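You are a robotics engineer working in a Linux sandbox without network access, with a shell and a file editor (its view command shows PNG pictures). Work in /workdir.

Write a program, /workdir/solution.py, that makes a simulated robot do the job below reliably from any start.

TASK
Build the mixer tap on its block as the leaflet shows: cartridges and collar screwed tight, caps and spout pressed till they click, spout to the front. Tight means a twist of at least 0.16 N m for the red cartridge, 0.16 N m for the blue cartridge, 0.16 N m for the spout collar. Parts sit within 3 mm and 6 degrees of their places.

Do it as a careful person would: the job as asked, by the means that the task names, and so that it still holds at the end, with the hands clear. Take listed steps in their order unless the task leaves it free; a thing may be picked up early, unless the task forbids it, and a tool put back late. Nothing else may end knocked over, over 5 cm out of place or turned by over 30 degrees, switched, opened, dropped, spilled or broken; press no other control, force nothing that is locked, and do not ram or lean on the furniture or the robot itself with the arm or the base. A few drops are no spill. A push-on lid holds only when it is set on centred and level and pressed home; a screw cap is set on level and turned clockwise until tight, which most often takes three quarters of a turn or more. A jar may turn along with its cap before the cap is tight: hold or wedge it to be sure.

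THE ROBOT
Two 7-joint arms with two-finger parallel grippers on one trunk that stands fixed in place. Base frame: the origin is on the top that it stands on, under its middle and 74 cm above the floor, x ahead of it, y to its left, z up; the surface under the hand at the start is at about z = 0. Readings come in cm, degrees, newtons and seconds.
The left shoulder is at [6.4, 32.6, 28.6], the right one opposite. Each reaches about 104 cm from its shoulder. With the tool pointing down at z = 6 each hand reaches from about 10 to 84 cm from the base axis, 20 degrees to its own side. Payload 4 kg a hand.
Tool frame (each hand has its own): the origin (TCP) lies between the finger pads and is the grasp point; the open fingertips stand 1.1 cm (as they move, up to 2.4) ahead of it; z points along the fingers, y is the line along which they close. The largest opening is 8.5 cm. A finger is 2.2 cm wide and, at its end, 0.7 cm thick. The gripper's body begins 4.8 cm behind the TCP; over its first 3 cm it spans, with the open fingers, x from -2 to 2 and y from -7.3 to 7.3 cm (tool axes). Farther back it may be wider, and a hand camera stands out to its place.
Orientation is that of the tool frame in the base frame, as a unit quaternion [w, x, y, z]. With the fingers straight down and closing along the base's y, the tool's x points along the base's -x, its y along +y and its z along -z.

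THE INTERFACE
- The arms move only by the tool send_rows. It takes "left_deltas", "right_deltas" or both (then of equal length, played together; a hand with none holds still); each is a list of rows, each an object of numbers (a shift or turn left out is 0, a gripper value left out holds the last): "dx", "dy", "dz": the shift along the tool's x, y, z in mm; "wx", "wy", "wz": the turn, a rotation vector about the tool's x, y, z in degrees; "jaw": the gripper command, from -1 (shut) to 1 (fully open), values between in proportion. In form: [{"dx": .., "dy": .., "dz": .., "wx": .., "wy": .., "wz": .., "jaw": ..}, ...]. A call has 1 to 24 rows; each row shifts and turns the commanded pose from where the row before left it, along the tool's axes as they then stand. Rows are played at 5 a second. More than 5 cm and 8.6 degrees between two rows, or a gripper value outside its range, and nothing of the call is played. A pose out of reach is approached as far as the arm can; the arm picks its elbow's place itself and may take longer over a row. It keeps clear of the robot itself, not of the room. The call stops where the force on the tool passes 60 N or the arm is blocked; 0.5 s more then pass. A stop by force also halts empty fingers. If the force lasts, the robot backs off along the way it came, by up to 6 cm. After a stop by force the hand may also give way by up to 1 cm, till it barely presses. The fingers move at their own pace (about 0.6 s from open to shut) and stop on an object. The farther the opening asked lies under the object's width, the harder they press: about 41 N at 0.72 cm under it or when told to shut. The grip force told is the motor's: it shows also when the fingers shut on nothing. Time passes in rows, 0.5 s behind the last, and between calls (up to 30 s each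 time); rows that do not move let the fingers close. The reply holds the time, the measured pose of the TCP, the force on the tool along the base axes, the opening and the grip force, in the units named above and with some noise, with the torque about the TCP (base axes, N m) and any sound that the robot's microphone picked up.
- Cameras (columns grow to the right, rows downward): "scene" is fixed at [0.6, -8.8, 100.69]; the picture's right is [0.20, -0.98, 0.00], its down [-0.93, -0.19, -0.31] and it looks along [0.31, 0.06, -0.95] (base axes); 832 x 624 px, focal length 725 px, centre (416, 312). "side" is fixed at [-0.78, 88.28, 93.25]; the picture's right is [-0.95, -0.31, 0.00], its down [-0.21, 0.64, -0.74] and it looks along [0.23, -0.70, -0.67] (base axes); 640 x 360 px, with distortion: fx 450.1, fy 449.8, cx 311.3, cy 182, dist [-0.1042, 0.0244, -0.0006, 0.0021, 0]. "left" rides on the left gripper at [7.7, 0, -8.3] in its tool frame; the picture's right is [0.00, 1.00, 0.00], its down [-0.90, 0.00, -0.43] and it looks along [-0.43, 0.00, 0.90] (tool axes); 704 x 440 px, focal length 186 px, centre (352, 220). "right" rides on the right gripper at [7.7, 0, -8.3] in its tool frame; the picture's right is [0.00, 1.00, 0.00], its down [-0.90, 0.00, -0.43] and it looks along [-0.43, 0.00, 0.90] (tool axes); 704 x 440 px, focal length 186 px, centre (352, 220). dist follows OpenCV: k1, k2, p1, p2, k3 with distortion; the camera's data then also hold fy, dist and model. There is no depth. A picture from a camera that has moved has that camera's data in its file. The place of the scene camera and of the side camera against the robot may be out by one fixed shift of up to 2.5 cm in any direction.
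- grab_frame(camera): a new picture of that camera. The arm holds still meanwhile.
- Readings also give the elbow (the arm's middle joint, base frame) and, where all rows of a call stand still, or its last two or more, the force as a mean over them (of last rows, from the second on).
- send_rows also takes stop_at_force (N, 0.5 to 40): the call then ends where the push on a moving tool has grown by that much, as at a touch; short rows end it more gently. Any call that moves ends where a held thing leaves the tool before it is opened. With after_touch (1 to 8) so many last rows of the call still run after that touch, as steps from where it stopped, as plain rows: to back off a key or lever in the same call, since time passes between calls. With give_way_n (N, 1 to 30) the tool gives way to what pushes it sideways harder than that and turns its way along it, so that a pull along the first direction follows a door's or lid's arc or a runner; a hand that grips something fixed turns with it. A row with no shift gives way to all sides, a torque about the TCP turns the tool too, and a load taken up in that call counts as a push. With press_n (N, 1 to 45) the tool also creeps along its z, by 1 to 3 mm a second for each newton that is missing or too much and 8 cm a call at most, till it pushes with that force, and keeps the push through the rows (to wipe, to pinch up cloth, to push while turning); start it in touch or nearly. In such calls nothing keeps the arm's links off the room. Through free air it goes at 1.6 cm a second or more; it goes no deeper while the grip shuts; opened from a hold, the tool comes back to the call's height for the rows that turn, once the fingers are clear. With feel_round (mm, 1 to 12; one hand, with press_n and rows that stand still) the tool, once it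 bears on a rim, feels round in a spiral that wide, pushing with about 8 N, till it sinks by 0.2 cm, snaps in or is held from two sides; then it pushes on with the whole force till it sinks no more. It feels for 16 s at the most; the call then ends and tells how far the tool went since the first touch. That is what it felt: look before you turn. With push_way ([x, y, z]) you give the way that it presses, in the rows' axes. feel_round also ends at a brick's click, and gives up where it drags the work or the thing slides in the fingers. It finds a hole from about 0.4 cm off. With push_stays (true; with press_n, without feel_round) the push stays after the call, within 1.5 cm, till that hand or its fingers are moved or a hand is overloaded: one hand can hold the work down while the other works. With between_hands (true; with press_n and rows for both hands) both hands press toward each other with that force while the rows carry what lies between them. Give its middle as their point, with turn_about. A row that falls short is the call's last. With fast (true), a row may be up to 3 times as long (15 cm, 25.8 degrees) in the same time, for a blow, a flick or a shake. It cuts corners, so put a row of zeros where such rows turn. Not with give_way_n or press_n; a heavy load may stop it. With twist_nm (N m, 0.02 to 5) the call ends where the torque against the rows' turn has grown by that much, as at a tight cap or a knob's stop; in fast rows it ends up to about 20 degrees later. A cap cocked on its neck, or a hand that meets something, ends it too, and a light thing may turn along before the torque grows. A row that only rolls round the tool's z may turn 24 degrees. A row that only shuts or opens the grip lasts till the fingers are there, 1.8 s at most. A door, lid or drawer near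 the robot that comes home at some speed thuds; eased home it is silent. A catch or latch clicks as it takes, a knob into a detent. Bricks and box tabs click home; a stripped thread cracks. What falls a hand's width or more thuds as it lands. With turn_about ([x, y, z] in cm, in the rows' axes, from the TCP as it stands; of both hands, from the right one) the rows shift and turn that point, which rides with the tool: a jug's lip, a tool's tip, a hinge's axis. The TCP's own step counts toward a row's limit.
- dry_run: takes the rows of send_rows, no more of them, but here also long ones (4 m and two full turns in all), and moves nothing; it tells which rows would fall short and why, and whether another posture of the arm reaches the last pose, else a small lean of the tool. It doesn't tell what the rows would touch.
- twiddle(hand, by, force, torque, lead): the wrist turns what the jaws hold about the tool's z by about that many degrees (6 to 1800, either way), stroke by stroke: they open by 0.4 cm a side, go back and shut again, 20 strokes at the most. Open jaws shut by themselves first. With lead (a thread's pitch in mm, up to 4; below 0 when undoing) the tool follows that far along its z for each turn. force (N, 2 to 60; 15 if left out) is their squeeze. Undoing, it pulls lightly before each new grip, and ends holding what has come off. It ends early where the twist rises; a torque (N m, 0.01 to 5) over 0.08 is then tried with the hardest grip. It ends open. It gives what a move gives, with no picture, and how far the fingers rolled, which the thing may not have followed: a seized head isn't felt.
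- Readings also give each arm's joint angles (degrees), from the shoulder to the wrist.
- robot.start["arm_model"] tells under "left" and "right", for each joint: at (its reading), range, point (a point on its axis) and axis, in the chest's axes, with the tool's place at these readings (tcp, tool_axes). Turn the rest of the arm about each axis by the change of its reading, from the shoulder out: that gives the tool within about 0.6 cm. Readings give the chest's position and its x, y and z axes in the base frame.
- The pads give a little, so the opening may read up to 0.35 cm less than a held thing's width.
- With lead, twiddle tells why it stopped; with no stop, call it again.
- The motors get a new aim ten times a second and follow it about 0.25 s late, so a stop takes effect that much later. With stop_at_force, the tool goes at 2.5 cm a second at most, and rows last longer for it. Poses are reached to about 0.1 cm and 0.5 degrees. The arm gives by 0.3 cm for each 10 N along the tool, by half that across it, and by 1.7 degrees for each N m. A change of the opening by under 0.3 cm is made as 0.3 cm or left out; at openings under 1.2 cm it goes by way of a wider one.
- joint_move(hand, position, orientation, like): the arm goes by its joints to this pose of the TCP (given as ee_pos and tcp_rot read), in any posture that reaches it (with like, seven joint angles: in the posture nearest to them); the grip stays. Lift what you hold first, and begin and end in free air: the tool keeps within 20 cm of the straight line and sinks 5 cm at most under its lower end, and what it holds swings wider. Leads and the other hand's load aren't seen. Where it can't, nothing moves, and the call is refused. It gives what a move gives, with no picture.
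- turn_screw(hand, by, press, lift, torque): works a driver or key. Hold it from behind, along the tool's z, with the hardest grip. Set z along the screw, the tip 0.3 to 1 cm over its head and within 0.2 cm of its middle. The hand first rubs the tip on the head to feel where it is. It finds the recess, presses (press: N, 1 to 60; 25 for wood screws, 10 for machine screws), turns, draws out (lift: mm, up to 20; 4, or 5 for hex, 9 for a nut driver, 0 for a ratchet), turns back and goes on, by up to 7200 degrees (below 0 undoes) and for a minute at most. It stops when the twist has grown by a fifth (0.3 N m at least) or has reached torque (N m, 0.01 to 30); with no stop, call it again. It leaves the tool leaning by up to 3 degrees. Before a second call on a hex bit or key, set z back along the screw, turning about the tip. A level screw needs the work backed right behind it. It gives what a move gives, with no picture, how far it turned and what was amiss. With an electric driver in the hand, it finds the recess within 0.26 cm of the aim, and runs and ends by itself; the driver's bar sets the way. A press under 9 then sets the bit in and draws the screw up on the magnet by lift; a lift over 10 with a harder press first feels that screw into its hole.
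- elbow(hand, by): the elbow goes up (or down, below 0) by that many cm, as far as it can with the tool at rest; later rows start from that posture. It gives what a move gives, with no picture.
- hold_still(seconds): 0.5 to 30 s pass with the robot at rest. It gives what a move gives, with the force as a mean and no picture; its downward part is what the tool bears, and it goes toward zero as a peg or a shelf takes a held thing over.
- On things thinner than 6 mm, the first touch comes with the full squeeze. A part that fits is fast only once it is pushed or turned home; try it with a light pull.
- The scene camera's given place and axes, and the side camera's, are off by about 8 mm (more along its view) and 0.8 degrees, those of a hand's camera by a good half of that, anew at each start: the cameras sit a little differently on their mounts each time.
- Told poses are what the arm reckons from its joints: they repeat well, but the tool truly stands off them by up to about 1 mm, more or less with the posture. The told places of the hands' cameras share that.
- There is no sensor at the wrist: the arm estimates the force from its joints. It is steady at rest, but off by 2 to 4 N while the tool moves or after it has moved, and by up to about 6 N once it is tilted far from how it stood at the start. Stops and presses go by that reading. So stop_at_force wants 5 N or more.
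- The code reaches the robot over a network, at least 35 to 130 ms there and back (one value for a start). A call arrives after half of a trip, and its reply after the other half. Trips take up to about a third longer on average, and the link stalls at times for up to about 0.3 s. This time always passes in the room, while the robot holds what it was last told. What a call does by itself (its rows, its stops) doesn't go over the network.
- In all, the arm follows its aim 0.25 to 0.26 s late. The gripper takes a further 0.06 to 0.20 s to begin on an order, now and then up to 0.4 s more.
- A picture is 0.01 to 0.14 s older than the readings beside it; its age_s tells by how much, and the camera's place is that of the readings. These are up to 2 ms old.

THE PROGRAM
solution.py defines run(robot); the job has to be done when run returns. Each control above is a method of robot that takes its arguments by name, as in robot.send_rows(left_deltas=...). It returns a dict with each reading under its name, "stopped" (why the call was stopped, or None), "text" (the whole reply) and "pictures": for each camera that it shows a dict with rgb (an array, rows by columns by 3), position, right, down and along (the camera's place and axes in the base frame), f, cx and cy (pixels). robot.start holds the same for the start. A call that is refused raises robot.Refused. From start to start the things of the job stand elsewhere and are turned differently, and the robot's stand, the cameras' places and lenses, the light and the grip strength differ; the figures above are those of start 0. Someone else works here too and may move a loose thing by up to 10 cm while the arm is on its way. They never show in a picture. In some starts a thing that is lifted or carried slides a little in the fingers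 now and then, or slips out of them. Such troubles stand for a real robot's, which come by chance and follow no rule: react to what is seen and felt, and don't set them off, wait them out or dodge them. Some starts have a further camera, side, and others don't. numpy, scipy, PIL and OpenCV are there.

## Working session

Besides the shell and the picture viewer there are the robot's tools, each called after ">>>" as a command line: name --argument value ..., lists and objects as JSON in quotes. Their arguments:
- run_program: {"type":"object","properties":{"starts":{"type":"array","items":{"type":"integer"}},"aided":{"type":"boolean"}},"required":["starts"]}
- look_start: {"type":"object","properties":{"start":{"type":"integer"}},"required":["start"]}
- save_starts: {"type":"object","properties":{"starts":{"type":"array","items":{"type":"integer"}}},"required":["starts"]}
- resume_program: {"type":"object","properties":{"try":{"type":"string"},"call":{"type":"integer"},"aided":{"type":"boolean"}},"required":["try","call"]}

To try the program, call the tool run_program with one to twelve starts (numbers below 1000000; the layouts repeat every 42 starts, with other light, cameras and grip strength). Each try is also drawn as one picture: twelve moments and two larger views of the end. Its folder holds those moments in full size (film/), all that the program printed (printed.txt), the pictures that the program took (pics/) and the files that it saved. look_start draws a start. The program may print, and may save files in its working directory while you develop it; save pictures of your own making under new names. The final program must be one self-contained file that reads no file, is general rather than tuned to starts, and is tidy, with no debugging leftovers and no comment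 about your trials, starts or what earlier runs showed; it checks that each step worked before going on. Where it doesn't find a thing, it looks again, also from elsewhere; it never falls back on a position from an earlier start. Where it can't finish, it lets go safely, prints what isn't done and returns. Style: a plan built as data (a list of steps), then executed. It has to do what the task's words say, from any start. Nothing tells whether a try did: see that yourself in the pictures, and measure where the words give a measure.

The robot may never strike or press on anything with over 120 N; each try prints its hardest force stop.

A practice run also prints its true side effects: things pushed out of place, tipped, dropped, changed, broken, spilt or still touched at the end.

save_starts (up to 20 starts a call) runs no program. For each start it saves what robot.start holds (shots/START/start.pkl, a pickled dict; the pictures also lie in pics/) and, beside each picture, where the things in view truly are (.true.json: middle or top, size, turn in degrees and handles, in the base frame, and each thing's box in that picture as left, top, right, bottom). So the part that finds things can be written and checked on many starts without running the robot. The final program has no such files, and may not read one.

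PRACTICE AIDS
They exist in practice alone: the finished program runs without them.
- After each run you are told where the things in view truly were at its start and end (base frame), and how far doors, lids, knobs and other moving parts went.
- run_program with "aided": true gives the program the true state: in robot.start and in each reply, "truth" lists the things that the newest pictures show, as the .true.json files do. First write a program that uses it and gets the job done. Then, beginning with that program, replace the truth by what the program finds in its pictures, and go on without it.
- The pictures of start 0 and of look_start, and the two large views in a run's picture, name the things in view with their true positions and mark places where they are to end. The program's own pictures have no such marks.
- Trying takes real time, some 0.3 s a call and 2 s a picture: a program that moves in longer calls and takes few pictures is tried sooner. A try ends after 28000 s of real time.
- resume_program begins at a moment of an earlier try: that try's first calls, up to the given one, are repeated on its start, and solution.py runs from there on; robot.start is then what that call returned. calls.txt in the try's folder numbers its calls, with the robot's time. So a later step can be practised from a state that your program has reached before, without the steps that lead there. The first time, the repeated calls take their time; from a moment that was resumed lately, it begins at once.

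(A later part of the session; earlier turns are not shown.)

```bash
cd /workdir && cat src/a_geom.py src/b_vision.py
```

```text
"""Builds the mixer tap on its block, step by step as the leaflet shows.

Lengths are in cm and angles in degrees, in the robot's base frame unless a name says otherwise.
"""
import itertools
from contextlib import suppress
from dataclasses import dataclass, field, replace

import cv2
import numpy as np
from scipy import ndimage
from scipy.optimize import least_squares
from scipy.spatial.transform import Rotation

cv2.setNumThreads(1)

# ----------------------------------------------------------------------------------------------
# Geometry
# ----------------------------------------------------------------------------------------------

X, Y, UP = np.eye(3)
DOWN = np.diag([-1.0, 1.0, -1.0])


def unit(v):
    v = np.asarray(v, float)
    return v / np.maximum(np.linalg.norm(v, axis=-1, keepdims=True), 1e-9)


def norm(v):
    return np.linalg.norm(v, axis=-1)


def wrap(angle, period=360.0):
    return (angle + period / 2) % period - period / 2


def turn(axis, angle):
    return cv2.Rodrigues(unit(axis) * np.radians(angle))[0]


def heading(angle):
    return np.array([np.cos(np.radians(angle)), np.sin(np.radians(angle)), 0.0])


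def bearing(v):
    return np.degrees(np.arctan2(v[1], v[0]))


def angle_between(a, b):
    return np.degrees(np.arccos(np.clip(unit(a) @ unit(b), -1, 1)))


def swing(a, b):
    """The shortest rotation that takes direction a to direction b."""
    axis = np.cross(unit(a), unit(b))
    if norm(axis) < 1e-9:
        return np.eye(3) if np.dot(a, b) > 0 else turn(np.cross(a, [0.6, 0.48, 0.64]), 180)
    return turn(axis, angle_between(a, b))


def tool_axes(yaw, pitch=0.0):
    """A tool that points down with level jaws; a positive pitch raises the side with the camera."""
    return turn(UP, yaw) @ DOWN @ turn(Y, pitch)


def at_height(p, z):
    return np.array([p[0], p[1], z], float)


@dataclass
class Pose:
    p: np.ndarray
    R: np.ndarray

    def __call__(self, points):
        return np.asarray(points, float) @ self.R.T + self.p

    def __matmul__(self, other):
        return Pose(self(other.p), self.R @ other.R)

    def inverse(self):
        return Pose(-self.R.T @ self.p, self.R.T)

    def shifted(self, by):
        return Pose(self.p + by, self.R)

    @property
    def axis(self):
        return self.R[:, 2]


class Trouble(Exception):
    """A move or a step did not go as it should."""


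class Lost(Trouble):
    """Trying again would not help."""


class NoWay(Trouble):
    """A move was not begun, as it would not have been safe."""


# ----------------------------------------------------------------------------------------------
# Pictures, and the outlines that shapes make in them
# ----------------------------------------------------------------------------------------------

def sample(image, uv):
    """Interpolated image values at the pixel positions uv[..., 2]; zero outside the image."""
    flat = np.asarray(uv, np.float32).reshape(-1, 2)
    count = len(flat)
    flat = np.pad(flat, ((0, -count % 512 or 512 * (count == 0)), (0, 0))).reshape(-1, 512, 2)
    values = cv2.remap(image, flat, None, cv2.INTER_LINEAR, borderMode=cv2.BORDER_CONSTANT, borderValue=0)
    return values.reshape(-1, *image.shape[2:])[:count].reshape(np.shape(uv)[:-1] + image.shape[2:])


class View:
    """One picture with its camera. A hand camera's view also knows its tool and where the fingers are."""

    def __init__(self, picture, tool=None, opening=None, mount=None):
        self.rgb = np.asarray(picture["rgb"], np.uint8)[..., :3]
        axes = np.column_stack([picture[k] for k in ("right", "down", "along")]).astype(float)
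        self.told = Pose(np.array(picture["position"], float), Rotation.from_matrix(axes).as_matrix())
        self.focal = np.array([picture["f"], picture.get("fy", picture["f"])], float)
        self.centre = np.array([picture["cx"], picture["cy"]], float) - 0.5
        self.dist = picture.get("dist")
        self.tool, self.opening = tool, opening
        self.remount(mount)
        self.free = np.ones(self.rgb.shape[:2], np.uint8)
        self.free[:2] = self.free[-2:] = self.free[:, :2] = self.free[:, -2:] = 0
        if tool is not None:
            for corners in hand_boxes(opening):
                self.hide(tool(corners), 2 if mount else 8)
        self.brightness = np.percentile(self.tone().mean(-1)[self.free > 0], 75)
        self._edges = None

    def remount(self, mount):
        self.pose = self.told @ mount if mount else self.told
        self.eye = self.pose.p

    def hull(self, points):
        """The outline in the picture of the points' convex hull, as far as it lies before the camera."""
        depth = (points - self.eye) @ self.pose.axis - 1.0
        before, behind = depth > 0, depth <= 0
        share = (depth[before, None] / (depth[before, None] - depth[behind]))[..., None]
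        cuts = points[before, None] * (1 - share) + points[behind] * share
        uv = self.project(np.vstack([points[before], cuts.reshape(-1, 3)])) if before.any() else np.full((1, 2), -50)
        return cv2.convexHull(uv.round().astype(np.int32))

    def hide(self, points, margin=1):
        """Marks the convex hull of the points as covering whatever lies behind it."""
        hull = self.hull(points)
        cv2.fillConvexPoly(self.free, hull, 0)
        cv2.polylines(self.free, [hull], True, 0, 2 * margin - 1)

    def discount(self, slab):
        """Wipes out the edges of a slab whose place is known."""
        keep = np.ones_like(self.free)
        for z in (slab.low, slab.high):
            cv2.polylines(keep, [self.hull(replace(slab, low=z, high=z).corners())], True, 0, 2)
        self._edges = self.edges * keep[..., None]

    def project(self, points):
        local = (np.asarray(points, float) - self.eye) @ self.pose.R
        ab = local[..., :2] / np.maximum(local[..., 2:], 1e-2)
        if self.dist is not None:
            k1, k2, p1, p2, k3 = self.dist
            a, b = np.clip(ab[..., 0], -1.3, 1.3), np.clip(ab[..., 1], -1.3, 1.3)
            r = a * a + b * b
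            s = 1 + r * (k1 + r * (k2 + r * k3))
            ab = np.stack([a * s + 2 * p1 * a * b + p2 * (r + 2 * a * a), b * s + 2 * p2 * a * b + p1 * (r + 2 * b * b)], -1)
        return ab * self.focal + self.centre

    def sees(self, points):
        return sample(self.free, self.project(points)) > 0

    def tone(self):
        """Log colour, so that contrast does not depend on the brightness."""
        return np.log(self.rgb.astype(np.float32) + 14)

    def colour(self, points):
        return sample(self.rgb, self.project(points)).astype(float)

    @property
    def edges(self):
        """Per pixel: the edge's doubled direction as cosine and sine, near 1 on the crest of any clear edge,
        and the same scaled by the contrast."""
        if self._edges is None:
            tone = cv2.GaussianBlur(self.tone(), (0, 0), 0.7)
            gx, gy = (cv2.Scharr(tone, cv2.CV_32F, *order, scale=1 / 32) for order in ((1, 0), (0, 1)))
            xx, yy, xy = (cv2.transform(a * b, np.ones((1, 3)) / 3) for a, b in ((gx, gx), (gy, gy), (gx, gy)))
            power = xx + yy
            floor = 5 * np.median(power[::4, ::4]) + 0.012 ** 2
            crest = cv2.dilate(power, np.ones((3, 3), np.uint8)) + floor
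            self._edges = np.dstack([(xx - yy) / crest, 2 * xy / crest, xx - yy, 2 * xy])
        return self._edges


@dataclass
class Tube:
    """A round piece of a shape, along the z axis of its frame. Its rims name the ends that show as edges.
    A mirror's outline shows less than that of a painted piece, and least where it stands upright."""
    radius: float
    low: float
    high: float
    bore: float = 0.0
    rims: str = "low high"
    frame: Pose = field(default_factory=lambda: offset(0))
    shows: float = 1.0

    def outline(self, eyes, spacing):
        """Points and tangents of the rims and of the two side lines, for each eye."""
        points, tangents = [], []
        for end in self.rims.split():
            for r in filter(None, (self.radius, self.bore)):
                a = np.linspace(0, 2 * np.pi, max(8, int(2 * np.pi * r / spacing)), endpoint=False)
                ring = np.stack([r * np.cos(a), r * np.sin(a), np.full_like(a, getattr(self, end))], -1)
                points.append(np.broadcast_to(ring, (len(eyes), *ring.shape)))
                tangents.append(np.broadcast_to(np.stack([-np.sin(a), np.cos(a), 0 * a], -1), points[-1].shape))
        local = self.frame.inverse()(eyes)
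        spread = np.arccos(np.clip(self.radius / np.maximum(norm(local[:, :2]), 1e-6), 0, 1))
        count = max(1, int((self.high - self.low) / spacing))
        z = self.low + (np.arange(count) + 0.5) / count * (self.high - self.low)
        for side in (-1, 1):
            a = (np.arctan2(local[:, 1], local[:, 0]) + side * spread)[:, None]
            points.append(np.stack(np.broadcast_arrays(self.radius * np.cos(a), self.radius * np.sin(a), z), -1))
            tangents.append(np.broadcast_to(UP, points[-1].shape))
        return self.frame(np.concatenate(points, 1)), np.concatenate(tangents, 1) @ self.frame.R.T

    def blocks(self, points, eyes, skin=0.02):
        """Whether the sight lines from the points to the eyes pass through the tube."""
        back = self.frame.inverse()
        p = back(points)
        d = back(eyes) - p
        dz = np.where(np.abs(d[..., 2]) < 1e-6, 1e-6, d[..., 2])
        ta, tb = (self.low + skin - p[..., 2]) / dz, (self.high - skin - p[..., 2]) / dz
        t0, t1 = np.maximum(np.minimum(ta, tb), 0), np.minimum(np.maximum(ta, tb), 1)
        a = d[..., 0] ** 2 + d[..., 1] ** 2 + 1e-9
        b = p[..., 0] * d[..., 0] + p[..., 1] * d[..., 1]
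        c = p[..., 0] ** 2 + p[..., 1] ** 2
        nearest, first, last = (c + t * (2 * b + a * t) for t in (np.minimum(np.maximum(-b / a, t0), t1), t0, t1))
        hit = (t1 > t0) & (nearest < (self.radius - skin) ** 2)
        return hit & (np.maximum(first, last) > (self.bore + skin) ** 2) if self.bore else hit

    def corners(self):
        return self.frame([self.radius * heading(a) + z * UP for a in range(0, 360, 30) for z in (self.low, self.high)])

    def distance(self, points):
        p = (points - self.frame.p) @ self.frame.R
        return outside(norm(p[..., :2]) - self.radius, np.maximum(self.low - p[..., 2], p[..., 2] - self.high))


@dataclass
class Slab:
    """A box whose top face gives its outline."""
    half: tuple
    low: float
    high: float
    frame: Pose = field(default_factory=lambda: offset(0))
    shows: float = 1.0

    def outline(self, eyes, spacing):
        points, tangents = [], []
        for k, side in itertools.product((0, 1), (-1, 1)):
            along = np.arange(0.3 - self.half[k], self.half[k] - 0.29, 3 * spacing)
            line = np.outer(along, np.eye(3)[k]) + side * self.half[1 - k] * np.eye(3)[1 - k]
            facing = side * self.frame.inverse()(eyes)[:, 1 - k] > self.half[1 - k]
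            points.append(line + np.where(facing, self.low, self.high)[:, None, None] * UP)
            tangents.append(np.broadcast_to(np.eye(3)[k], points[-1].shape))
        return self.frame(np.concatenate(points, 1)), np.concatenate(tangents, 1) @ self.frame.R.T

    def blocks(self, points, eyes, skin=0.03):
        back = self.frame.inverse()
        p = back(points)
        d = back(eyes) - p
        d = np.where(np.abs(d) < 1e-6, 1e-6, d)
        ta = (np.array([-self.half[0], -self.half[1], self.low]) + skin - p) / d
        tb = (np.array([self.half[0], self.half[1], self.high]) - skin - p) / d
        return (np.minimum(np.maximum(ta, tb).min(-1), 1) > np.maximum(np.minimum(ta, tb).max(-1), 0)) & (self.high > self.low)

    def corners(self):
        return self.frame(list(itertools.product(*((-half, half) for half in self.half), (self.low, self.high))))

    def distance(self, points):
        x, y, z = np.moveaxis((points - self.frame.p) @ self.frame.R, -1, 0)
        return outside(outside(np.abs(x) - self.half[0], np.abs(y) - self.half[1]), np.maximum(self.low - z, z - self.high))


def outside(a, b):
    """The signed distance from a solid, given those from two of its bounds that meet squarely."""
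    return np.hypot(np.maximum(a, 0), np.maximum(b, 0)) + np.minimum(np.maximum(a, b), 0)


def offset(x, y=0.0, z=0.0):
    return Pose(np.array([x, y, z], float), np.eye(3))


def rod(a, b, radius, rims="", shows=1.0):
    way = np.subtract(b, a)
    return Tube(radius, 0.0, norm(way), 0.0, rims, Pose(np.array(a, float), swing(UP, way)), shows)


def placed(pieces, pose):
    return [replace(piece, frame=pose @ piece.frame) for piece in pieces]


def outlines(pieces, view, places, turns, spacing=0.2, screens=()):
    """The outline of a shape for many poses at once: its points in space, the image normals, and which are seen."""
    eyes = np.einsum("hi,hij->hj", view.eye - places, turns)
    points, tangents = zip(*(piece.outline(eyes, spacing) for piece in pieces))
    counts = [each.shape[1] for each in points]
    shows = np.repeat([piece.shows for piece in pieces], counts)
    upright = turns[:, 2] @ np.repeat([piece.frame.axis for piece in pieces], counts, axis=0).T
    points, tangents = np.concatenate(points, 1), np.concatenate(tangents, 1)
    seen = np.ones(points.shape[:2], bool)
    for piece in pieces:
        seen &= ~piece.blocks(points, eyes[:, None])
    points, tangents = points @ turns.transpose(0, 2, 1) + places[:, None], tangents @ turns.transpose(0, 2, 1)
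    for piece in screens:
        seen &= ~piece.blocks(points, view.eye)
    uv = view.project(points)
    step = (view.project(points + 0.01 * tangents) - uv) * 100
    weight = seen * norm(step) * norm(points - view.eye) / view.focal[0]
    return points, uv, unit(step[..., ::-1] * [1, -1]), np.minimum(weight, 1.0) * shows ** (3 ** upright)


def doubled(normals):
    return np.stack([normals[..., 0] ** 2 - normals[..., 1] ** 2, 2 * normals[..., 0] * normals[..., 1]], -1)


def outline(pieces, pose, view, spacing=0.15, screens=()):
    """The seen outline of a shape in one pose."""
    points, uv, normals, weight = (a[0] for a in outlines(pieces, view, pose.p[None], pose.R[None], spacing, screens))
    keep = (weight > 0.05) & (sample(view.free, uv) > 0)
    return points[keep], uv[keep], normals[keep], weight[keep]


def agreement(pieces, pose, views, screens=(), spacing=0.15):
    """How well the outline lies on edges of the pictures, from about 0 to 1."""
    total = count = 0.0
    for view in views:
        _, uv, normals, weight = outline(pieces, pose, view, spacing, screens)
        total += weight @ (sample(view.edges, uv)[:, :2] * doubled(normals)).sum(-1)
        count += weight.sum()
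    return total / (count + 3.0)


def edge_offsets(view, uv, normals, reach):
    """For each outline point: how far along its normal the best edge lies, in pixels, and how clear that is."""
    steps = np.arange(-reach - 0.5, reach + 0.6, 0.5)
    found = sample(view.edges, uv[:, None] + steps[:, None] * normals[:, None])
    clear, power = ((found[..., k:k + 2] * doubled(normals)[:, None]).sum(-1) for k in (0, 2))
    power = np.sqrt(np.maximum(power, 0))
    crest = (power[:, 1:-1] >= power[:, :-2]) & (power[:, 1:-1] > power[:, 2:])
    merit = crest * np.maximum(clear[:, 1:-1], 0) * np.sqrt(power[:, 1:-1]) * np.exp(-(steps[1:-1] / reach) ** 2)
    i, k = np.arange(len(uv)), merit.argmax(1) + 1
    before, at, after = power[i, k - 1], power[i, k], power[i, k + 1]
    shift = 0.25 * (after - before) / np.maximum(2 * at - before - after, 1e-6)
    return steps[k] + np.clip(shift, -0.25, 0.25), np.where(merit[i, k - 1] > 0, np.clip(clear[i, k], 0, 1), 0)


def motion_rows(view, points, uv, normals, pivot):
    """Pixels moved along the normals for each cm of shift and each radian of turn about the pivot."""
    slope = np.stack([((view.project(points + 0.01 * e) - uv) * normals).sum(-1) * 100 for e in np.eye(3)], -1)
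    return np.hstack([slope, np.cross(points - pivot, slope)])


def refine(pieces, pose, views, freedom, screens=(), reaches=(2.5, 2, 1.5, 1.5, 1, 1), spacing=0.15):
    """Moves a shape onto the nearest edges. The freedom tells how far it may plausibly shift (cm) and turn (degrees)
    along the base's axes, or lists such ways as rows."""
    ways = np.array(freedom, float)
    ways = (np.diag(ways) if ways.ndim == 1 else ways) * [1, 1, 1, *[np.pi / 180] * 3]
    gone = np.zeros(len(ways))
    for reach in reaches if views else ():
        rows, offsets, weights = [], [], []
        for view in views:
            points, uv, normals, weight = outline(pieces, pose, view, spacing, screens)
            gap, clear = edge_offsets(view, uv, normals, reach)
            rows.append(motion_rows(view, points, uv, normals, pose.p) @ ways.T)
            offsets.append(gap)
            weights.append(weight * clear)
        A, b, weight = np.vstack(rows), np.concatenate(offsets), np.concatenate(weights)
        step = np.zeros(len(ways))
        for softness in (reach, 0.5 * reach, 0.4 * reach):
            w = weight / (1 + ((b - A @ step) / softness) ** 2)
            step = np.linalg.solve((A.T * w) @ A + np.eye(len(ways)), (A.T * w) @ b - gone)
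        gone += step
        move = step @ ways
        pose = Pose(pose.p + move[:3], cv2.Rodrigues(move[3:])[0] @ pose.R)
    return pose


def scan(pieces, views, places, turns, shifts, screens=(), spacing=0.2):
    """The agreement for every pose (place and turn) moved by every shift."""
    total, count = np.zeros((len(turns), len(shifts))), np.full((len(turns), 1), 3.0)
    for view in views:
        _, uv, normals, weight = outlines(pieces, view, places, turns, spacing, screens)
        weight = weight * (sample(view.free, uv) > 0)
        if not weight.any():
            continue
        middle = places.mean(0)
        moves = view.project(middle + shifts) - view.project(middle)
        pad = np.minimum(np.ceil(np.abs(moves).max(0)), 200).astype(int) + 1
        low = np.floor(uv[weight > 0].min(0)).astype(int)
        size = np.ceil(uv[weight > 0].max(0)).astype(int) - low + 2
        shift = np.float32([[1, 0, pad[0] - low[0]], [0, 1, pad[1] - low[1]]])
        patch, free = (cv2.warpAffine(image, shift, tuple(size + 2 * pad), flags=cv2.INTER_NEAREST) for image in (view.edges, view.free))
        patch = patch[..., :2] * free[..., None]
        for h in np.flatnonzero(weight.any(1)):
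            keep = weight[h] > 0
            cells = np.round(uv[h, keep] - low).astype(int)
            stencil = np.zeros((size[1], size[0], 2), np.float32)
            np.add.at(stencil, (cells[:, 1], cells[:, 0]), doubled(normals[h, keep]) * weight[h, keep, None])
            total[h] += sample(cv2.matchTemplate(patch, stencil, cv2.TM_CCORR), moves + pad)
        count += weight.sum(1, keepdims=True)
    return total / count


def grid(reach, step):
    a = np.arange(-reach, reach + step / 2, step)
    points = np.stack(np.broadcast_arrays(a[:, None], a, 0.0), -1).reshape(-1, 3)
    return points[norm(points) <= reach + 1e-6]


def tip_reach(opening):
    """How far the fingertips stand ahead of the TCP; the fingers swing on links."""
    return np.sqrt(5.75 ** 2 - (opening / 2 - 0.57) ** 2) - 3.3


def hand_boxes(opening):
    """Corners of convex pieces that cover the fingers and the palm, in the tool's frame."""
    half, tip = opening / 2, tip_reach(opening) - 0.3
    pieces = [list(itertools.product((-2.0, 2.0), (-3.8, 3.8), (-4.8, -8.0))), list(itertools.product((-3.6, 3.6), (-2.0, 2.0), (-6.0, -8.0)))]
    for side in (-1, 1):
        pieces.append(list(itertools.product((-1.1, 1.1), (side * half, side * (half + 0.65)), (tip, tip - 3.5))))
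        pieces.append(list(itertools.product((-0.75, 0.75), (side * half, side * (half + 1.4)), (tip - 0.6, tip - 4.5))))
        pieces.append(list(itertools.product((-1.95, 1.95), (side * (half + 0.1), side * (half + 3.2)), (tip - 4.2, tip - 5.5)))
                      + list(itertools.product((-1.95, 1.95), (side * 0.6, side * (half / 2 + 5.2)), (-7.5,))))
    return [np.array(piece) for piece in pieces]
```

```bash
cd /workdir && cat src/c_station.py src/d_parts.py src/d_search.py
```

```text
# ----------------------------------------------------------------------------------------------
# The station: mats, block, leaflet and wall
# ----------------------------------------------------------------------------------------------

MAT = Slab((14.45, 9.45), 0.0, 1.0)
PLATE = Slab((16.0, 6.5), 0.0, 1.6)
SOCKETS = {"red": np.array([-9.0, 0, 7.2]), "spout": np.array([0.0, 0, 6.6]), "blue": np.array([9.0, 0, 7.2])}
RINGS = {name: Tube(1.6, 4.0 - rim[2], 0.0, 1.35 if name == "spout" else 1.1, "high") for name, rim in SOCKETS.items()}
BODY = [PLATE, Slab((11.6, 2.6), 1.6, 4.0), *(replace(RINGS[name], frame=offset(*rim)) for name, rim in SOCKETS.items())]
LABELS = [Slab((1.85, 1.08), 1.6, 1.6, offset(x, -4.6)) for x in (-9, 9)]
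MARKS = [PLATE, *BODY[2:], *LABELS]
CELL = 0.5
MAP_X, MAP_Y = np.arange(-15, 100, CELL), np.arange(-95, 95, CELL)
MAP = np.stack(np.broadcast_arrays(MAP_X[:, None], MAP_Y, 0.0), -1)


def level(place, yaw):
    return Pose(at_height(place, 0), turn(UP, yaw))


def from_above(view, z):
    """The picture's log colour laid out on the level plane at height z, and where it is known."""
    uv = view.project(MAP + z * UP)
    return sample(cv2.GaussianBlur(view.tone(), (0, 0), 0.8), uv), sample(view.free, uv) > 0


def brightening(views, z, spread):
    """The direction in which the plane gets brighter, as strong as the views agree on a sharp step."""
    total = np.zeros((*MAP.shape[:2], 2), np.float32)
    for view in views:
        tone, known = from_above(view, z)
        slope = np.dstack(np.gradient(tone.mean(-1))) * cv2.erode(known.astype(np.uint8), np.ones((3, 3)))[..., None]
        size = norm(slope)[..., None]
        slope = slope * size / (size ** 2 + 0.06 ** 2)
        total += cv2.GaussianBlur(slope, (0, 0), spread * (1 if view.tool else 2) / CELL)
    return total


def rectangle_scores(field, half, yaws):
    """For each yaw and map cell: how well a dark rectangle on a brighter ground fits there."""
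    reach = int(norm(half) / CELL) + 2
    scores = []
    for yaw in yaws:
        R = turn(UP, yaw)[:2, :2]
        stencil = np.zeros((2 * reach + 1, 2 * reach + 1, 2), np.float32)
        for k, side in itertools.product((0, 1), (-1, 1)):
            along = np.arange(1 - half[k], half[k] - 1, CELL)
            cells = np.round((np.outer(along, R[:, k]) + side * half[1 - k] * R[:, 1 - k]) / CELL).astype(int) + reach
            np.add.at(stencil, (cells[:, 0], cells[:, 1]), side * R[:, 1 - k] / len(along) / 4)
        scores.append(sum(cv2.filter2D(field[..., k], -1, stencil[..., k], borderType=cv2.BORDER_CONSTANT) for k in (0, 1)))
    return np.array(scores)


def find_mats(views):
    """The two mats lie parallel, to the left and right of the block."""
    yaws = np.arange(-64, 65, 2)
    best = (0, None)
    for yaw, score in zip(yaws, rectangle_scores(brightening(views, MAT.high, 0.7), MAT.half, yaws)):
        cells = np.argwhere(score == cv2.dilate(score, np.ones((15, 15))))
        cells = cells[np.argsort(-score[tuple(cells.T)])[:8]]
        for a, b in itertools.permutations(map(tuple, cells), 2):
            ahead, aside, _ = (MAP[a] - MAP[b]) @ turn(UP, yaw)
            merit = np.sqrt(max(score[a], 0) * max(score[b], 0))
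            if abs(ahead) < 12 and 42 < aside < 80 and merit > best[0]:
                best = merit, [level(MAP[a], yaw), level(MAP[b], yaw)]
    return best


def middle_of(mats):
    """The station's frame: between the mats, with x toward the leaflet and the wall."""
    return Pose((mats[0].p + mats[1].p) / 2, turn(UP, np.mean([bearing(mat.R[:, 0]) for mat in mats])))


def leaflet(foot, half):
    """The leaflet's board, which leans back from its foot."""
    return Slab((16.0, half), -6.0, 0.0, foot @ Pose(-0.3 * X, turn(Y, -57)) @ offset(16))


def find_leaflet(views, station):
    """The pose of the leaflet's foot, by the steps in brightness at the board's lower edge and sides."""
    rim = np.array([[0, y, 0] for y in np.arange(-19, 20, 2)] + [[x, y, 0] for x in np.arange(1, 11) for y in (-21, 21)], float)
    inward = np.where(rim[:, :1] > 0, -np.sign(rim) * Y, X)
    inner, outer = ((rim + side * 0.4 * inward) @ turn(Y, -57).T + 0.3 * UP for side in (1, -1))
    foot = station @ offset(19)
    for xs, ys, yaws in ((np.arange(-4, 4, 0.3), [0], np.arange(-6, 6, 0.6)), ([-0.3, 0, 0.3], np.arange(-8, 8, 0.25), [-0.4, 0, 0.4])):
        options = [foot @ level((x, y), yaw) for x, y, yaw in itertools.product(xs, ys, yaws)]
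        a, b = (np.array([pose(points) for pose in options]) for points in (inner, outer))
        steps = sum(np.clip(np.log((view.colour(a).sum(-1) + 40) / (view.colour(b).sum(-1) + 40)), -0.3, 0.3) * (view.sees(a) & view.sees(b)) for view in views)
        foot = options[steps.sum(-1).argmax()]
    return foot


def label_score(block, views):
    """How clearly the red and the blue label show where this pose of the block has them."""
    patch = np.array([[x, y, 0] for x in (-1.2, 0, 1.2) for y in (-0.5, 0.5)])
    total = 0.0
    for view in views:
        for side in (-1, 1):
            points = block(patch + [9 * side, -4.6, PLATE.high])
            r, _, b = np.log(view.colour(points) + 14).T
            total += np.mean(np.clip(side * (b - r), -0.5, 0.5) * view.sees(points))
    return total


def find_block(views, mats):
    yaws = np.arange(0, 180, 3)
    scores = rectangle_scores(brightening(views, PLATE.high, 0.7), PLATE.half, yaws)
    for mat in mats:
        scores[:, (np.abs(mat.inverse()(MAP)[..., :2]) < np.add(MAT.half, 4)).all(-1)] = -1
    scores[:, norm(MAP - (mats[0].p + mats[1].p) / 2) > 32] = -1
    k, *cell = np.unravel_index(scores.argmax(), scores.shape)
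    ways = [level(MAP[tuple(cell)], yaws[k] + half) for half in (0, 180)]
    return scores.max(), max(ways, key=lambda block: label_score(block, views))


def seek_block(views, near, reach, spread):
    """The block's pose near a guess, by its sockets, labels and edges."""
    for shifts, yaws in ((grid(reach, 0.2), np.arange(-spread, spread + 1, 2)), (grid(1, 0.1), (-2, -1, 0, 1, 2))):
        turns = np.array([near.R @ turn(UP, yaw) for yaw in yaws])
        scores = scan(MARKS, views, np.tile(near.p, (len(turns), 1)), turns, shifts, spacing=0.3)
        k, cell = np.unravel_index(scores.argmax(), scores.shape)
        near = Pose(near.p + shifts[cell], turns[k])
    return refine(MARKS, near, views, (1, 1, 0, 0, 0, 3), reaches=(4, 3, 2, 1.5), spacing=0.25)


def sight_socket(view, name, rim, reach):
    """The pixel at which a socket's middle shows, and how clearly."""
    if not view.sees(rim + 1.7 * np.array([X, Y, -X, -Y])).all():
        return None, 0.0
    shifts = grid(reach, 0.06)
    scores = scan([RINGS[name]], [view], rim[None], np.eye(3)[None], shifts, spacing=0.12)[0]
    ring = refine([RINGS[name]], offset(*rim + shifts[scores.argmax()]), [view], (1, 1, 0.3, 0, 0, 0), spacing=0.1)
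    return view.project(ring.p), agreement([RINGS[name]], ring, [view])


def calibrate(views, block):
    """How a hand's camera truly sits on its mount, and where the block stands, from the sockets in several views."""
    def unpack(x):
        return Pose(x[:3], cv2.Rodrigues(np.radians(x[3:6]))[0]), level(x[6:8], x[8])

    def misses(x):
        mount, block = unpack(x)
        for view in views:
            view.remount(mount)
        return np.concatenate([view.project(block(SOCKETS[name])) - uv for view, name, uv in sightings] + [0.5 * x[:6]])

    x = np.array([0, 0, 0, 0, 0, 0, *block.p[:2], bearing(block.R[:, 0])])
    for reach in (1.6, 0.4):
        found = [(view, name, *sight_socket(view, name, unpack(x)[1](rim), reach)) for view in views for name, rim in SOCKETS.items()]
        sightings = [(view, name, uv) for view, name, uv, clear in found if clear > 0.25]
        if len(sightings) < 7:
            raise Trouble("the sockets do not show clearly")
        x = least_squares(misses, x, loss="cauchy", f_scale=reach).x
        spread = np.median(np.abs(misses(x)[:-6]))
    if spread > 0.8:
        raise Trouble("the views of the sockets do not agree")
    return unpack(x)


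# ----------------------------------------------------------------------------------------------
# The parts. Each shape stands on the origin of its frame.
# ----------------------------------------------------------------------------------------------

ANY = tuple(range(0, 360, 10))


@dataclass(eq=False)
class Kind:
    name: str
    count: int
    pieces: list
    paint: str            # the colour of its first piece
    height: float
    width: float          # the opening with which the fingers hold it
    band: tuple           # the heights between which they hold it
    reversible: bool = False
    spins: tuple = ANY
    contrast: float = 1.0

    @property
    def round(self):
        return len(self.spins) > 4

    @property
    def squeeze(self):
        """By how much the opening asked lies under its width."""
        return 0.4 if "seal" in self.name else 0.8

    @property
    def headroom(self):
        """How far the fingers rise from their hold to be clear of it."""
        return max(3.5, self.height - self.band[0] + 1.8)

    @property
    def lean(self):
        """From how far off upright it falls back onto its foot."""
        return 0 if self.height > 2 else 30 if self.reversible and self.round else 10

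    @property
    def radius(self):
        return max(norm(piece.frame(piece.high * UP)[:2]) + piece.radius * abs(piece.frame.axis[2]) for piece in self.pieces)


def spout_pieces(stem=11.0, bend=5.17, radius=0.92):
    arch = [[bend - bend * np.cos(a), 0, stem + bend * np.sin(a)] for a in np.linspace(0, np.pi, 11)]
    return [Tube(radius, 3.0, stem, 0, ""), Tube(radius, 0, 3.0, 0, ""), *(rod(a, b, radius) for a, b in zip(arch, arch[1:])),
            Tube(radius, 9.55, stem, 0, "", offset(2 * bend)), Tube(1.08, 8.0, 9.55, 0, "low high", offset(2 * bend))]


def handle_pieces():
    ways = [heading(a) for a in range(0, 360, 90)]
    return [Tube(1.1, 0, 1.8, 0.4), *(rod(1.1 * way + 0.9 * UP, 2.25 * way + 0.9 * UP, 0.32, "", 0.6) for way in ways),
            *(rod(2.25 * way + 0.9 * UP, 2.72 * way + 0.9 * UP, 0.49, "low high", 0.4) for way in ways)]


CARTRIDGE = [Tube(1.23, 2.33, 2.86), Tube(0.93, 0, 0.95), Tube(1.51, 0.95, 2.33), Tube(0.36, 2.86, 5.87)]
SHROUD = [Tube(1.8, 5.15, 5.42, 0, "high"), Tube(0.46, 5.58, 5.6, 0, "high"), Tube(2.03, 0.3, 5.15, 0, "", shows=0.45),
          Tube(2.2, 0, 0.3, 1.8, "low", shows=0.55)]
CAP = [Tube(1.03, 0.6, 1.02, 0, "high"), Tube(1.02, 0, 0.6, 0.4, "low")]
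COLLAR = [Tube(2.1, 1.4, 1.9, 1.0, "high"), Tube(2.1, 0, 1.4, 1.65, "low", shows=0.5)]
KINDS = {kind.name: kind for kind in (
    Kind("inlet filter", 2, [Tube(0.94, 0.07, 1.13)], "light", 1.2, 1.9, (0.45, 1.2), True, contrast=0.85),
    Kind("valve seal", 2, [Tube(0.94, 0, 0.99, 0.38)], "black", 1.0, 1.9, (0.35, 1.0), True),
    Kind("red cartridge", 1, CARTRIDGE, "red", 5.9, 3.05, (1.1, 2.3)),
    Kind("blue cartridge", 1, CARTRIDGE, "blue", 5.9, 3.05, (1.1, 2.3)),
    Kind("chrome shroud", 2, SHROUD, "grey", 5.6, 4.1, (2.6, 5.1), contrast=0.75),
    Kind("cross handle", 2, handle_pieces(), "grey", 1.8, 3.35, (0.25, 1.4), True, (45, 135, 225, 315), 0.72),
    Kind("red index cap", 1, CAP, "red", 1.3, 2.1, (0.3, 1.1)),
    Kind("blue index cap", 1, CAP, "blue", 1.3, 2.1, (0.3, 1.1)),
    Kind("spout seal", 1, [Tube(1.2, 0, 0.99, 0.54)], "orange", 1.0, 2.4, (0.35, 1.0), True),
    Kind("spout bush", 1, [Tube(1.21, 0, 1.59, 0.9)], "light", 1.6, 2.4, (0.7, 1.6), True),
    Kind("spout collar", 1, COLLAR, "grey", 1.9, 4.1, (0.8, 1.9)),
)}
SPOUT = KINDS["spout"] = Kind("spout", 1, spout_pieces(), "grey", 17.1, 1.85, (10.7, 13.0), False, (0, 180))
HOLDER, HOLDER_PLACE = Tube(1.35, 0.0, 3.0, 0.95), (11.5, -6.0, MAT.high)
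CUPS = [Tube(1.4, 0.0, 0.9, 1.02, frame=offset(-3.5, y, MAT.high)) for y in (-5.5, 5.5)]


@dataclass(eq=False)
class Part:
    kind: Kind
    pose: Pose
    merit: float = 0.0
    held: bool = False
    fitted: bool = False

    @property
    def pieces(self):
        return placed(self.kind.pieces, self.pose)

    @property
    def middle(self):
        return self.pose(self.kind.height / 2 * UP)

    @property
    def tilt(self):
        return angle_between(self.pose.axis, UP)


# ----------------------------------------------------------------------------------------------
# Finding the parts
# ----------------------------------------------------------------------------------------------

HUES = {"red": 0.0, "orange": -42.0, "blue": 128.0}
FAIR, SURE = 0.7, 1.2       # merits of a match


def paint_match(view, points, paint):
    """From -1 to 1: how well the picture's colour at the points suits a paint."""
    r, g, b = np.moveaxis(np.log(view.colour(points) + 14), -1, 0)
    strength, light = np.hypot(r - g, b - g), (r + g + b) / 3 - view.brightness
    if paint in HUES:
        miss = np.abs(wrap(np.degrees(np.arctan2(b - g, r - g)) - HUES[paint]))
        return np.clip(np.minimum(strength / 0.15 - 2, (24 - miss) / 8), -1, 1)
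    match = np.minimum((0.36 - strength) / 0.1, {"black": -(light + 0.75) / 0.2, "light": (light + 1.0) / 0.3, "grey": (light + 1.4) / 0.3}[paint])
    return np.clip(match, -1, 1)


def paint_score(kind, pose, views, screens=()):
    """How well the end of the part's first piece, and its body, show the kind's paint."""
    tube, matches = kind.pieces[0], []
    ring = (max(tube.bore, 0.45 * tube.radius) + tube.radius) / 2 * np.array([heading(a) for a in range(0, 360, 30)])
    for view in views:
        height = pose.inverse()(view.eye)[2]
        points = pose(ring + np.clip(height, tube.low + 0.12, tube.high - 0.12) * UP)
        seen = view.sees(points)
        for piece in [*placed(kind.pieces[1:], pose), *screens]:
            seen &= ~piece.blocks(points, view.eye)
        matches += list(paint_match(view, points[seen], kind.paint))
    return (np.sum(matches) + (kind.paint == "grey")) / (len(matches) + 2)


def merit_of(kind, pose, views, screens=()):
    """How strongly the pictures speak for a part in this pose: by how much of its outline shows, and by its colour."""
    found = length = 0.0
    for view in views:
        _, uv, normals, weight = outline(kind.pieces, pose, view, 0.15, screens)
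        found += 0.15 * weight @ (sample(view.edges, uv)[:, :2] * doubled(normals)).sum(-1)
        length += 0.15 * weight.sum()
    paint = np.clip(0.6 + 0.8 * paint_score(kind, pose, views, screens), 0, 1.3 if kind.paint in HUES else 1)
    return paint / kind.contrast * found / (length + 4) ** 0.6 / (len(views) + 0.5) ** 0.4


def ways_to_rest(kind):
    """Turns in which a part may stand, lean on an edge, lie, or stand on its head."""
    step = 30 if kind.height < 2 else 12 if kind.round else 45
    tilts = (14, 27) if not kind.round else (14, 90) if kind.height > 5 else (32, 48, 90)
    turns = [np.eye(3)] + [turn(heading(a), tilt) for tilt in tilts for a in range(0, 180 if tilt == 90 and kind.reversible else 360, step)]
    turns += [] if kind.reversible else [turn(X, 180)]
    return np.array([R @ turn(UP, spin) for R in turns for spin in ((0,) if kind.round else range(0, 90, 13))])


def underside(kind, R):
    """How far under its middle a part's lowest point lies, when it is turned so."""
    pieces = placed(kind.pieces, Pose(-R @ (kind.height / 2 * UP), R))
    return -min(piece.frame(z * UP)[2] - min(piece.radius, kind.width / 2) * norm(piece.frame.axis[:2])
                for piece in pieces for z in (piece.low, piece.high))


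def near(solids, place, reach):
    return [solid for solid in solids if solid.distance(place) < reach]


def best_views(views, place, count=5):
    """The nearest views that show a place."""
    around = place + np.array([X, -X, Y, -Y, UP, -UP])
    return sorted((view for view in views if view.sees(around).all() and norm(view.eye - place) < 42), key=lambda view: norm(view.eye - place))[:count]


def settle(kind, pose, views, screens, floors):
    """Refines a part's pose, and sets it square on one of the floors if it nearly stands or lies there."""
    centred = placed(kind.pieces, offset(0, 0, -kind.height / 2))
    pose = refine(centred, pose @ offset(0, 0, kind.height / 2), views, (0.5, 0.5, 0.3, 8, 8, 8), screens, (3, 2.2, 1.6, 1.2), 0.25)
    if kind.reversible and pose.axis[2] < 0:
        pose = Pose(pose.p, pose.R @ turn(X, 180))
    leans = pose.p[2] - underside(kind, pose.R) > floors[0] - 0.3 and angle_between(pose.axis, UP) > 9
    options = [(pose, 0.95 if len(floors) > 1 else 0.8)] if leans else []
    for axis in (UP, -UP, unit(at_height(pose.axis, 0))):
        if angle_between(pose.axis, axis) < 14:
            R = swing(pose.axis, axis) @ pose.R
            rest = Pose(at_height(pose.p, min(np.add(floors, underside(kind, R)), key=lambda z: abs(z - pose.p[2]))), R)
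            options.append((refine(centred, rest, views, (0.5, 0.5, 0, 0, 0, 8), screens, (2, 1.4, 1), 0.2), 1.0))
    poses = [(pose @ offset(0, 0, -kind.height / 2), trust * (0.85 if pose.axis[2] < -0.5 else 1)) for pose, trust in options]
    return [Part(kind, pose, trust * merit_of(kind, pose, views, screens)) for pose, trust in poses]


def match_kind(kind, middles, turns, reach, views, screens, floors):
    """The likeliest poses of this kind of part, near these places of its middle and turns."""
    places = np.array([at_height(middle, floors[0] + underside(kind, R)) - kind.height / 2 * R[:, 2] for middle, R in zip(middles, turns)])
    shifts, nudges = np.vstack([grid(reach, 0.15) + (z - floors[0]) * UP for z in {*floors, np.mean(floors)}]), grid(0.6, 0.1)
    scores = scan(kind.pieces, views, places, turns, shifts, screens, 0.25)
    found = []
    for k in np.argsort(-scores.max(1))[:1 + len(turns) // 15]:
        if scores[k].max() > max(0.1, 0.7 * scores.max()):
            place = places[k] + shifts[scores[k].argmax()]
            place += nudges[scan(kind.pieces, views, place[None], turns[k][None], nudges, screens, 0.25)[0].argmax()]
            found += settle(kind, Pose(place, turns[k]), views, screens, floors)
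    return found


def match_blot(kind, blot, upright, views, screens, floors):
    """The likeliest poses of this kind of part at a blot. A long part that lies makes its blots at its ends."""
    if np.mean([(paint_match(view, blot + 1.7 * UP + grid(2.0, 0.3), kind.paint) > 0.3).sum() > 4 for view in views]) < 0.4:
        return []
    guesses = [(blot + along * R[:, 2], R) for R in ways_to_rest(kind) if R[2, 2] > 0.99 or not upright
               for along in ((-2.2, 2.2) if kind.height * norm(R[:2, 2]) > 5 else (0,))]
    return match_kind(kind, *map(np.array, zip(*guesses)), 0.8 + 0.8 * kind.radius, views, screens, floors)


def unexplained(views, known, region):
    """Places in the region at which all views show curved edges that belong to nothing known, the strongest first."""
    totals, counts = np.zeros((2, 2, *MAP.shape[:2]), np.float32)
    for view in views:
        free = view.free.copy()
        for piece in known:
            cv2.fillConvexPoly(free, view.hull(piece.corners()), 0)
        free = cv2.erode(free, np.ones((7, 7), np.uint8))
        power = norm(view.edges[..., 2:]) + 1e-9
        edges = view.edges[..., 2:] * (np.clip(np.sqrt(power) / 0.07 - 0.3, 0, 1) * free / power)[..., None]
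        spread = 0.55 * view.focal[0] / view.eye[2]
        strength = np.maximum(cv2.GaussianBlur(norm(edges), (0, 0), spread) - norm(cv2.GaussianBlur(edges, (0, 0), spread)), 0)
        for k, z in enumerate((1.6, 5.5)):
            uv = view.project(MAP + z * UP)
            weight = sample(free, uv) / norm(MAP + z * UP - view.eye) ** 3
            totals[k] += weight * np.log(cv2.GaussianBlur(sample(strength, uv), (0, 0), 0.6 / CELL) + 0.003)
            counts[k] += weight
    field = (np.exp(totals / (counts + 1e-12)) * (counts > 36.0 ** -3)).max(0) * region(MAP)
    cells = np.argwhere((field == cv2.dilate(field, np.ones((7, 7), np.uint8))) & (field > 0.06))
    unexplained.field = field
    blots = [MAP[tuple(cell)] for cell in sorted(cells, key=lambda cell: -field[tuple(cell)])]
    return [blot for blot in blots if not near(known, blot + 1.7 * UP, 0.5)]


def overlap(a, b):
    return any(gaps(load_balls(one.pieces) * [1, 1, 1, 0.4], other.pieces).min() < 0 for one, other in ((a, b), (b, a)))


def find_parts(views, wanted, missing, known, region, floors_at):
    """The wanted kinds of parts, as far as the views show them. Those that clearly stand upright are found first.
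    A fair match is enough for the kinds that are not known to lie elsewhere."""
    chosen, found, tried = [], [], []
    for upright, kinds, least in ((True, wanted, SURE), (False, missing, SURE), (False, missing, FAIR)):
        def lacks(kind):
            return kinds.count(kind) > sum(part.kind is kind for part in chosen)

        solids = known + [piece for part in chosen for piece in part.pieces]
        sought = [kind for kind in dict.fromkeys(kinds) if lacks(kind)]
        for blot in unexplained(views, solids, region)[:6 + 3 * len(sought)] if sought else ():
            close = best_views(views, blot + 2 * UP)
            if close and not any(norm(blot - other) < 1 for other in tried):
                tried += [] if upright else [blot]
                for kind in sought:
                    found += match_blot(kind, blot, upright, close, near(solids, blot, 12), floors_at(blot))
        for part in sorted(found, key=lambda part: -part.merit):
            if part.merit > least and lacks(part.kind) and not any(overlap(part, other) for other in chosen):
                chosen.append(part)
    find_parts.found = found
    return chosen
```

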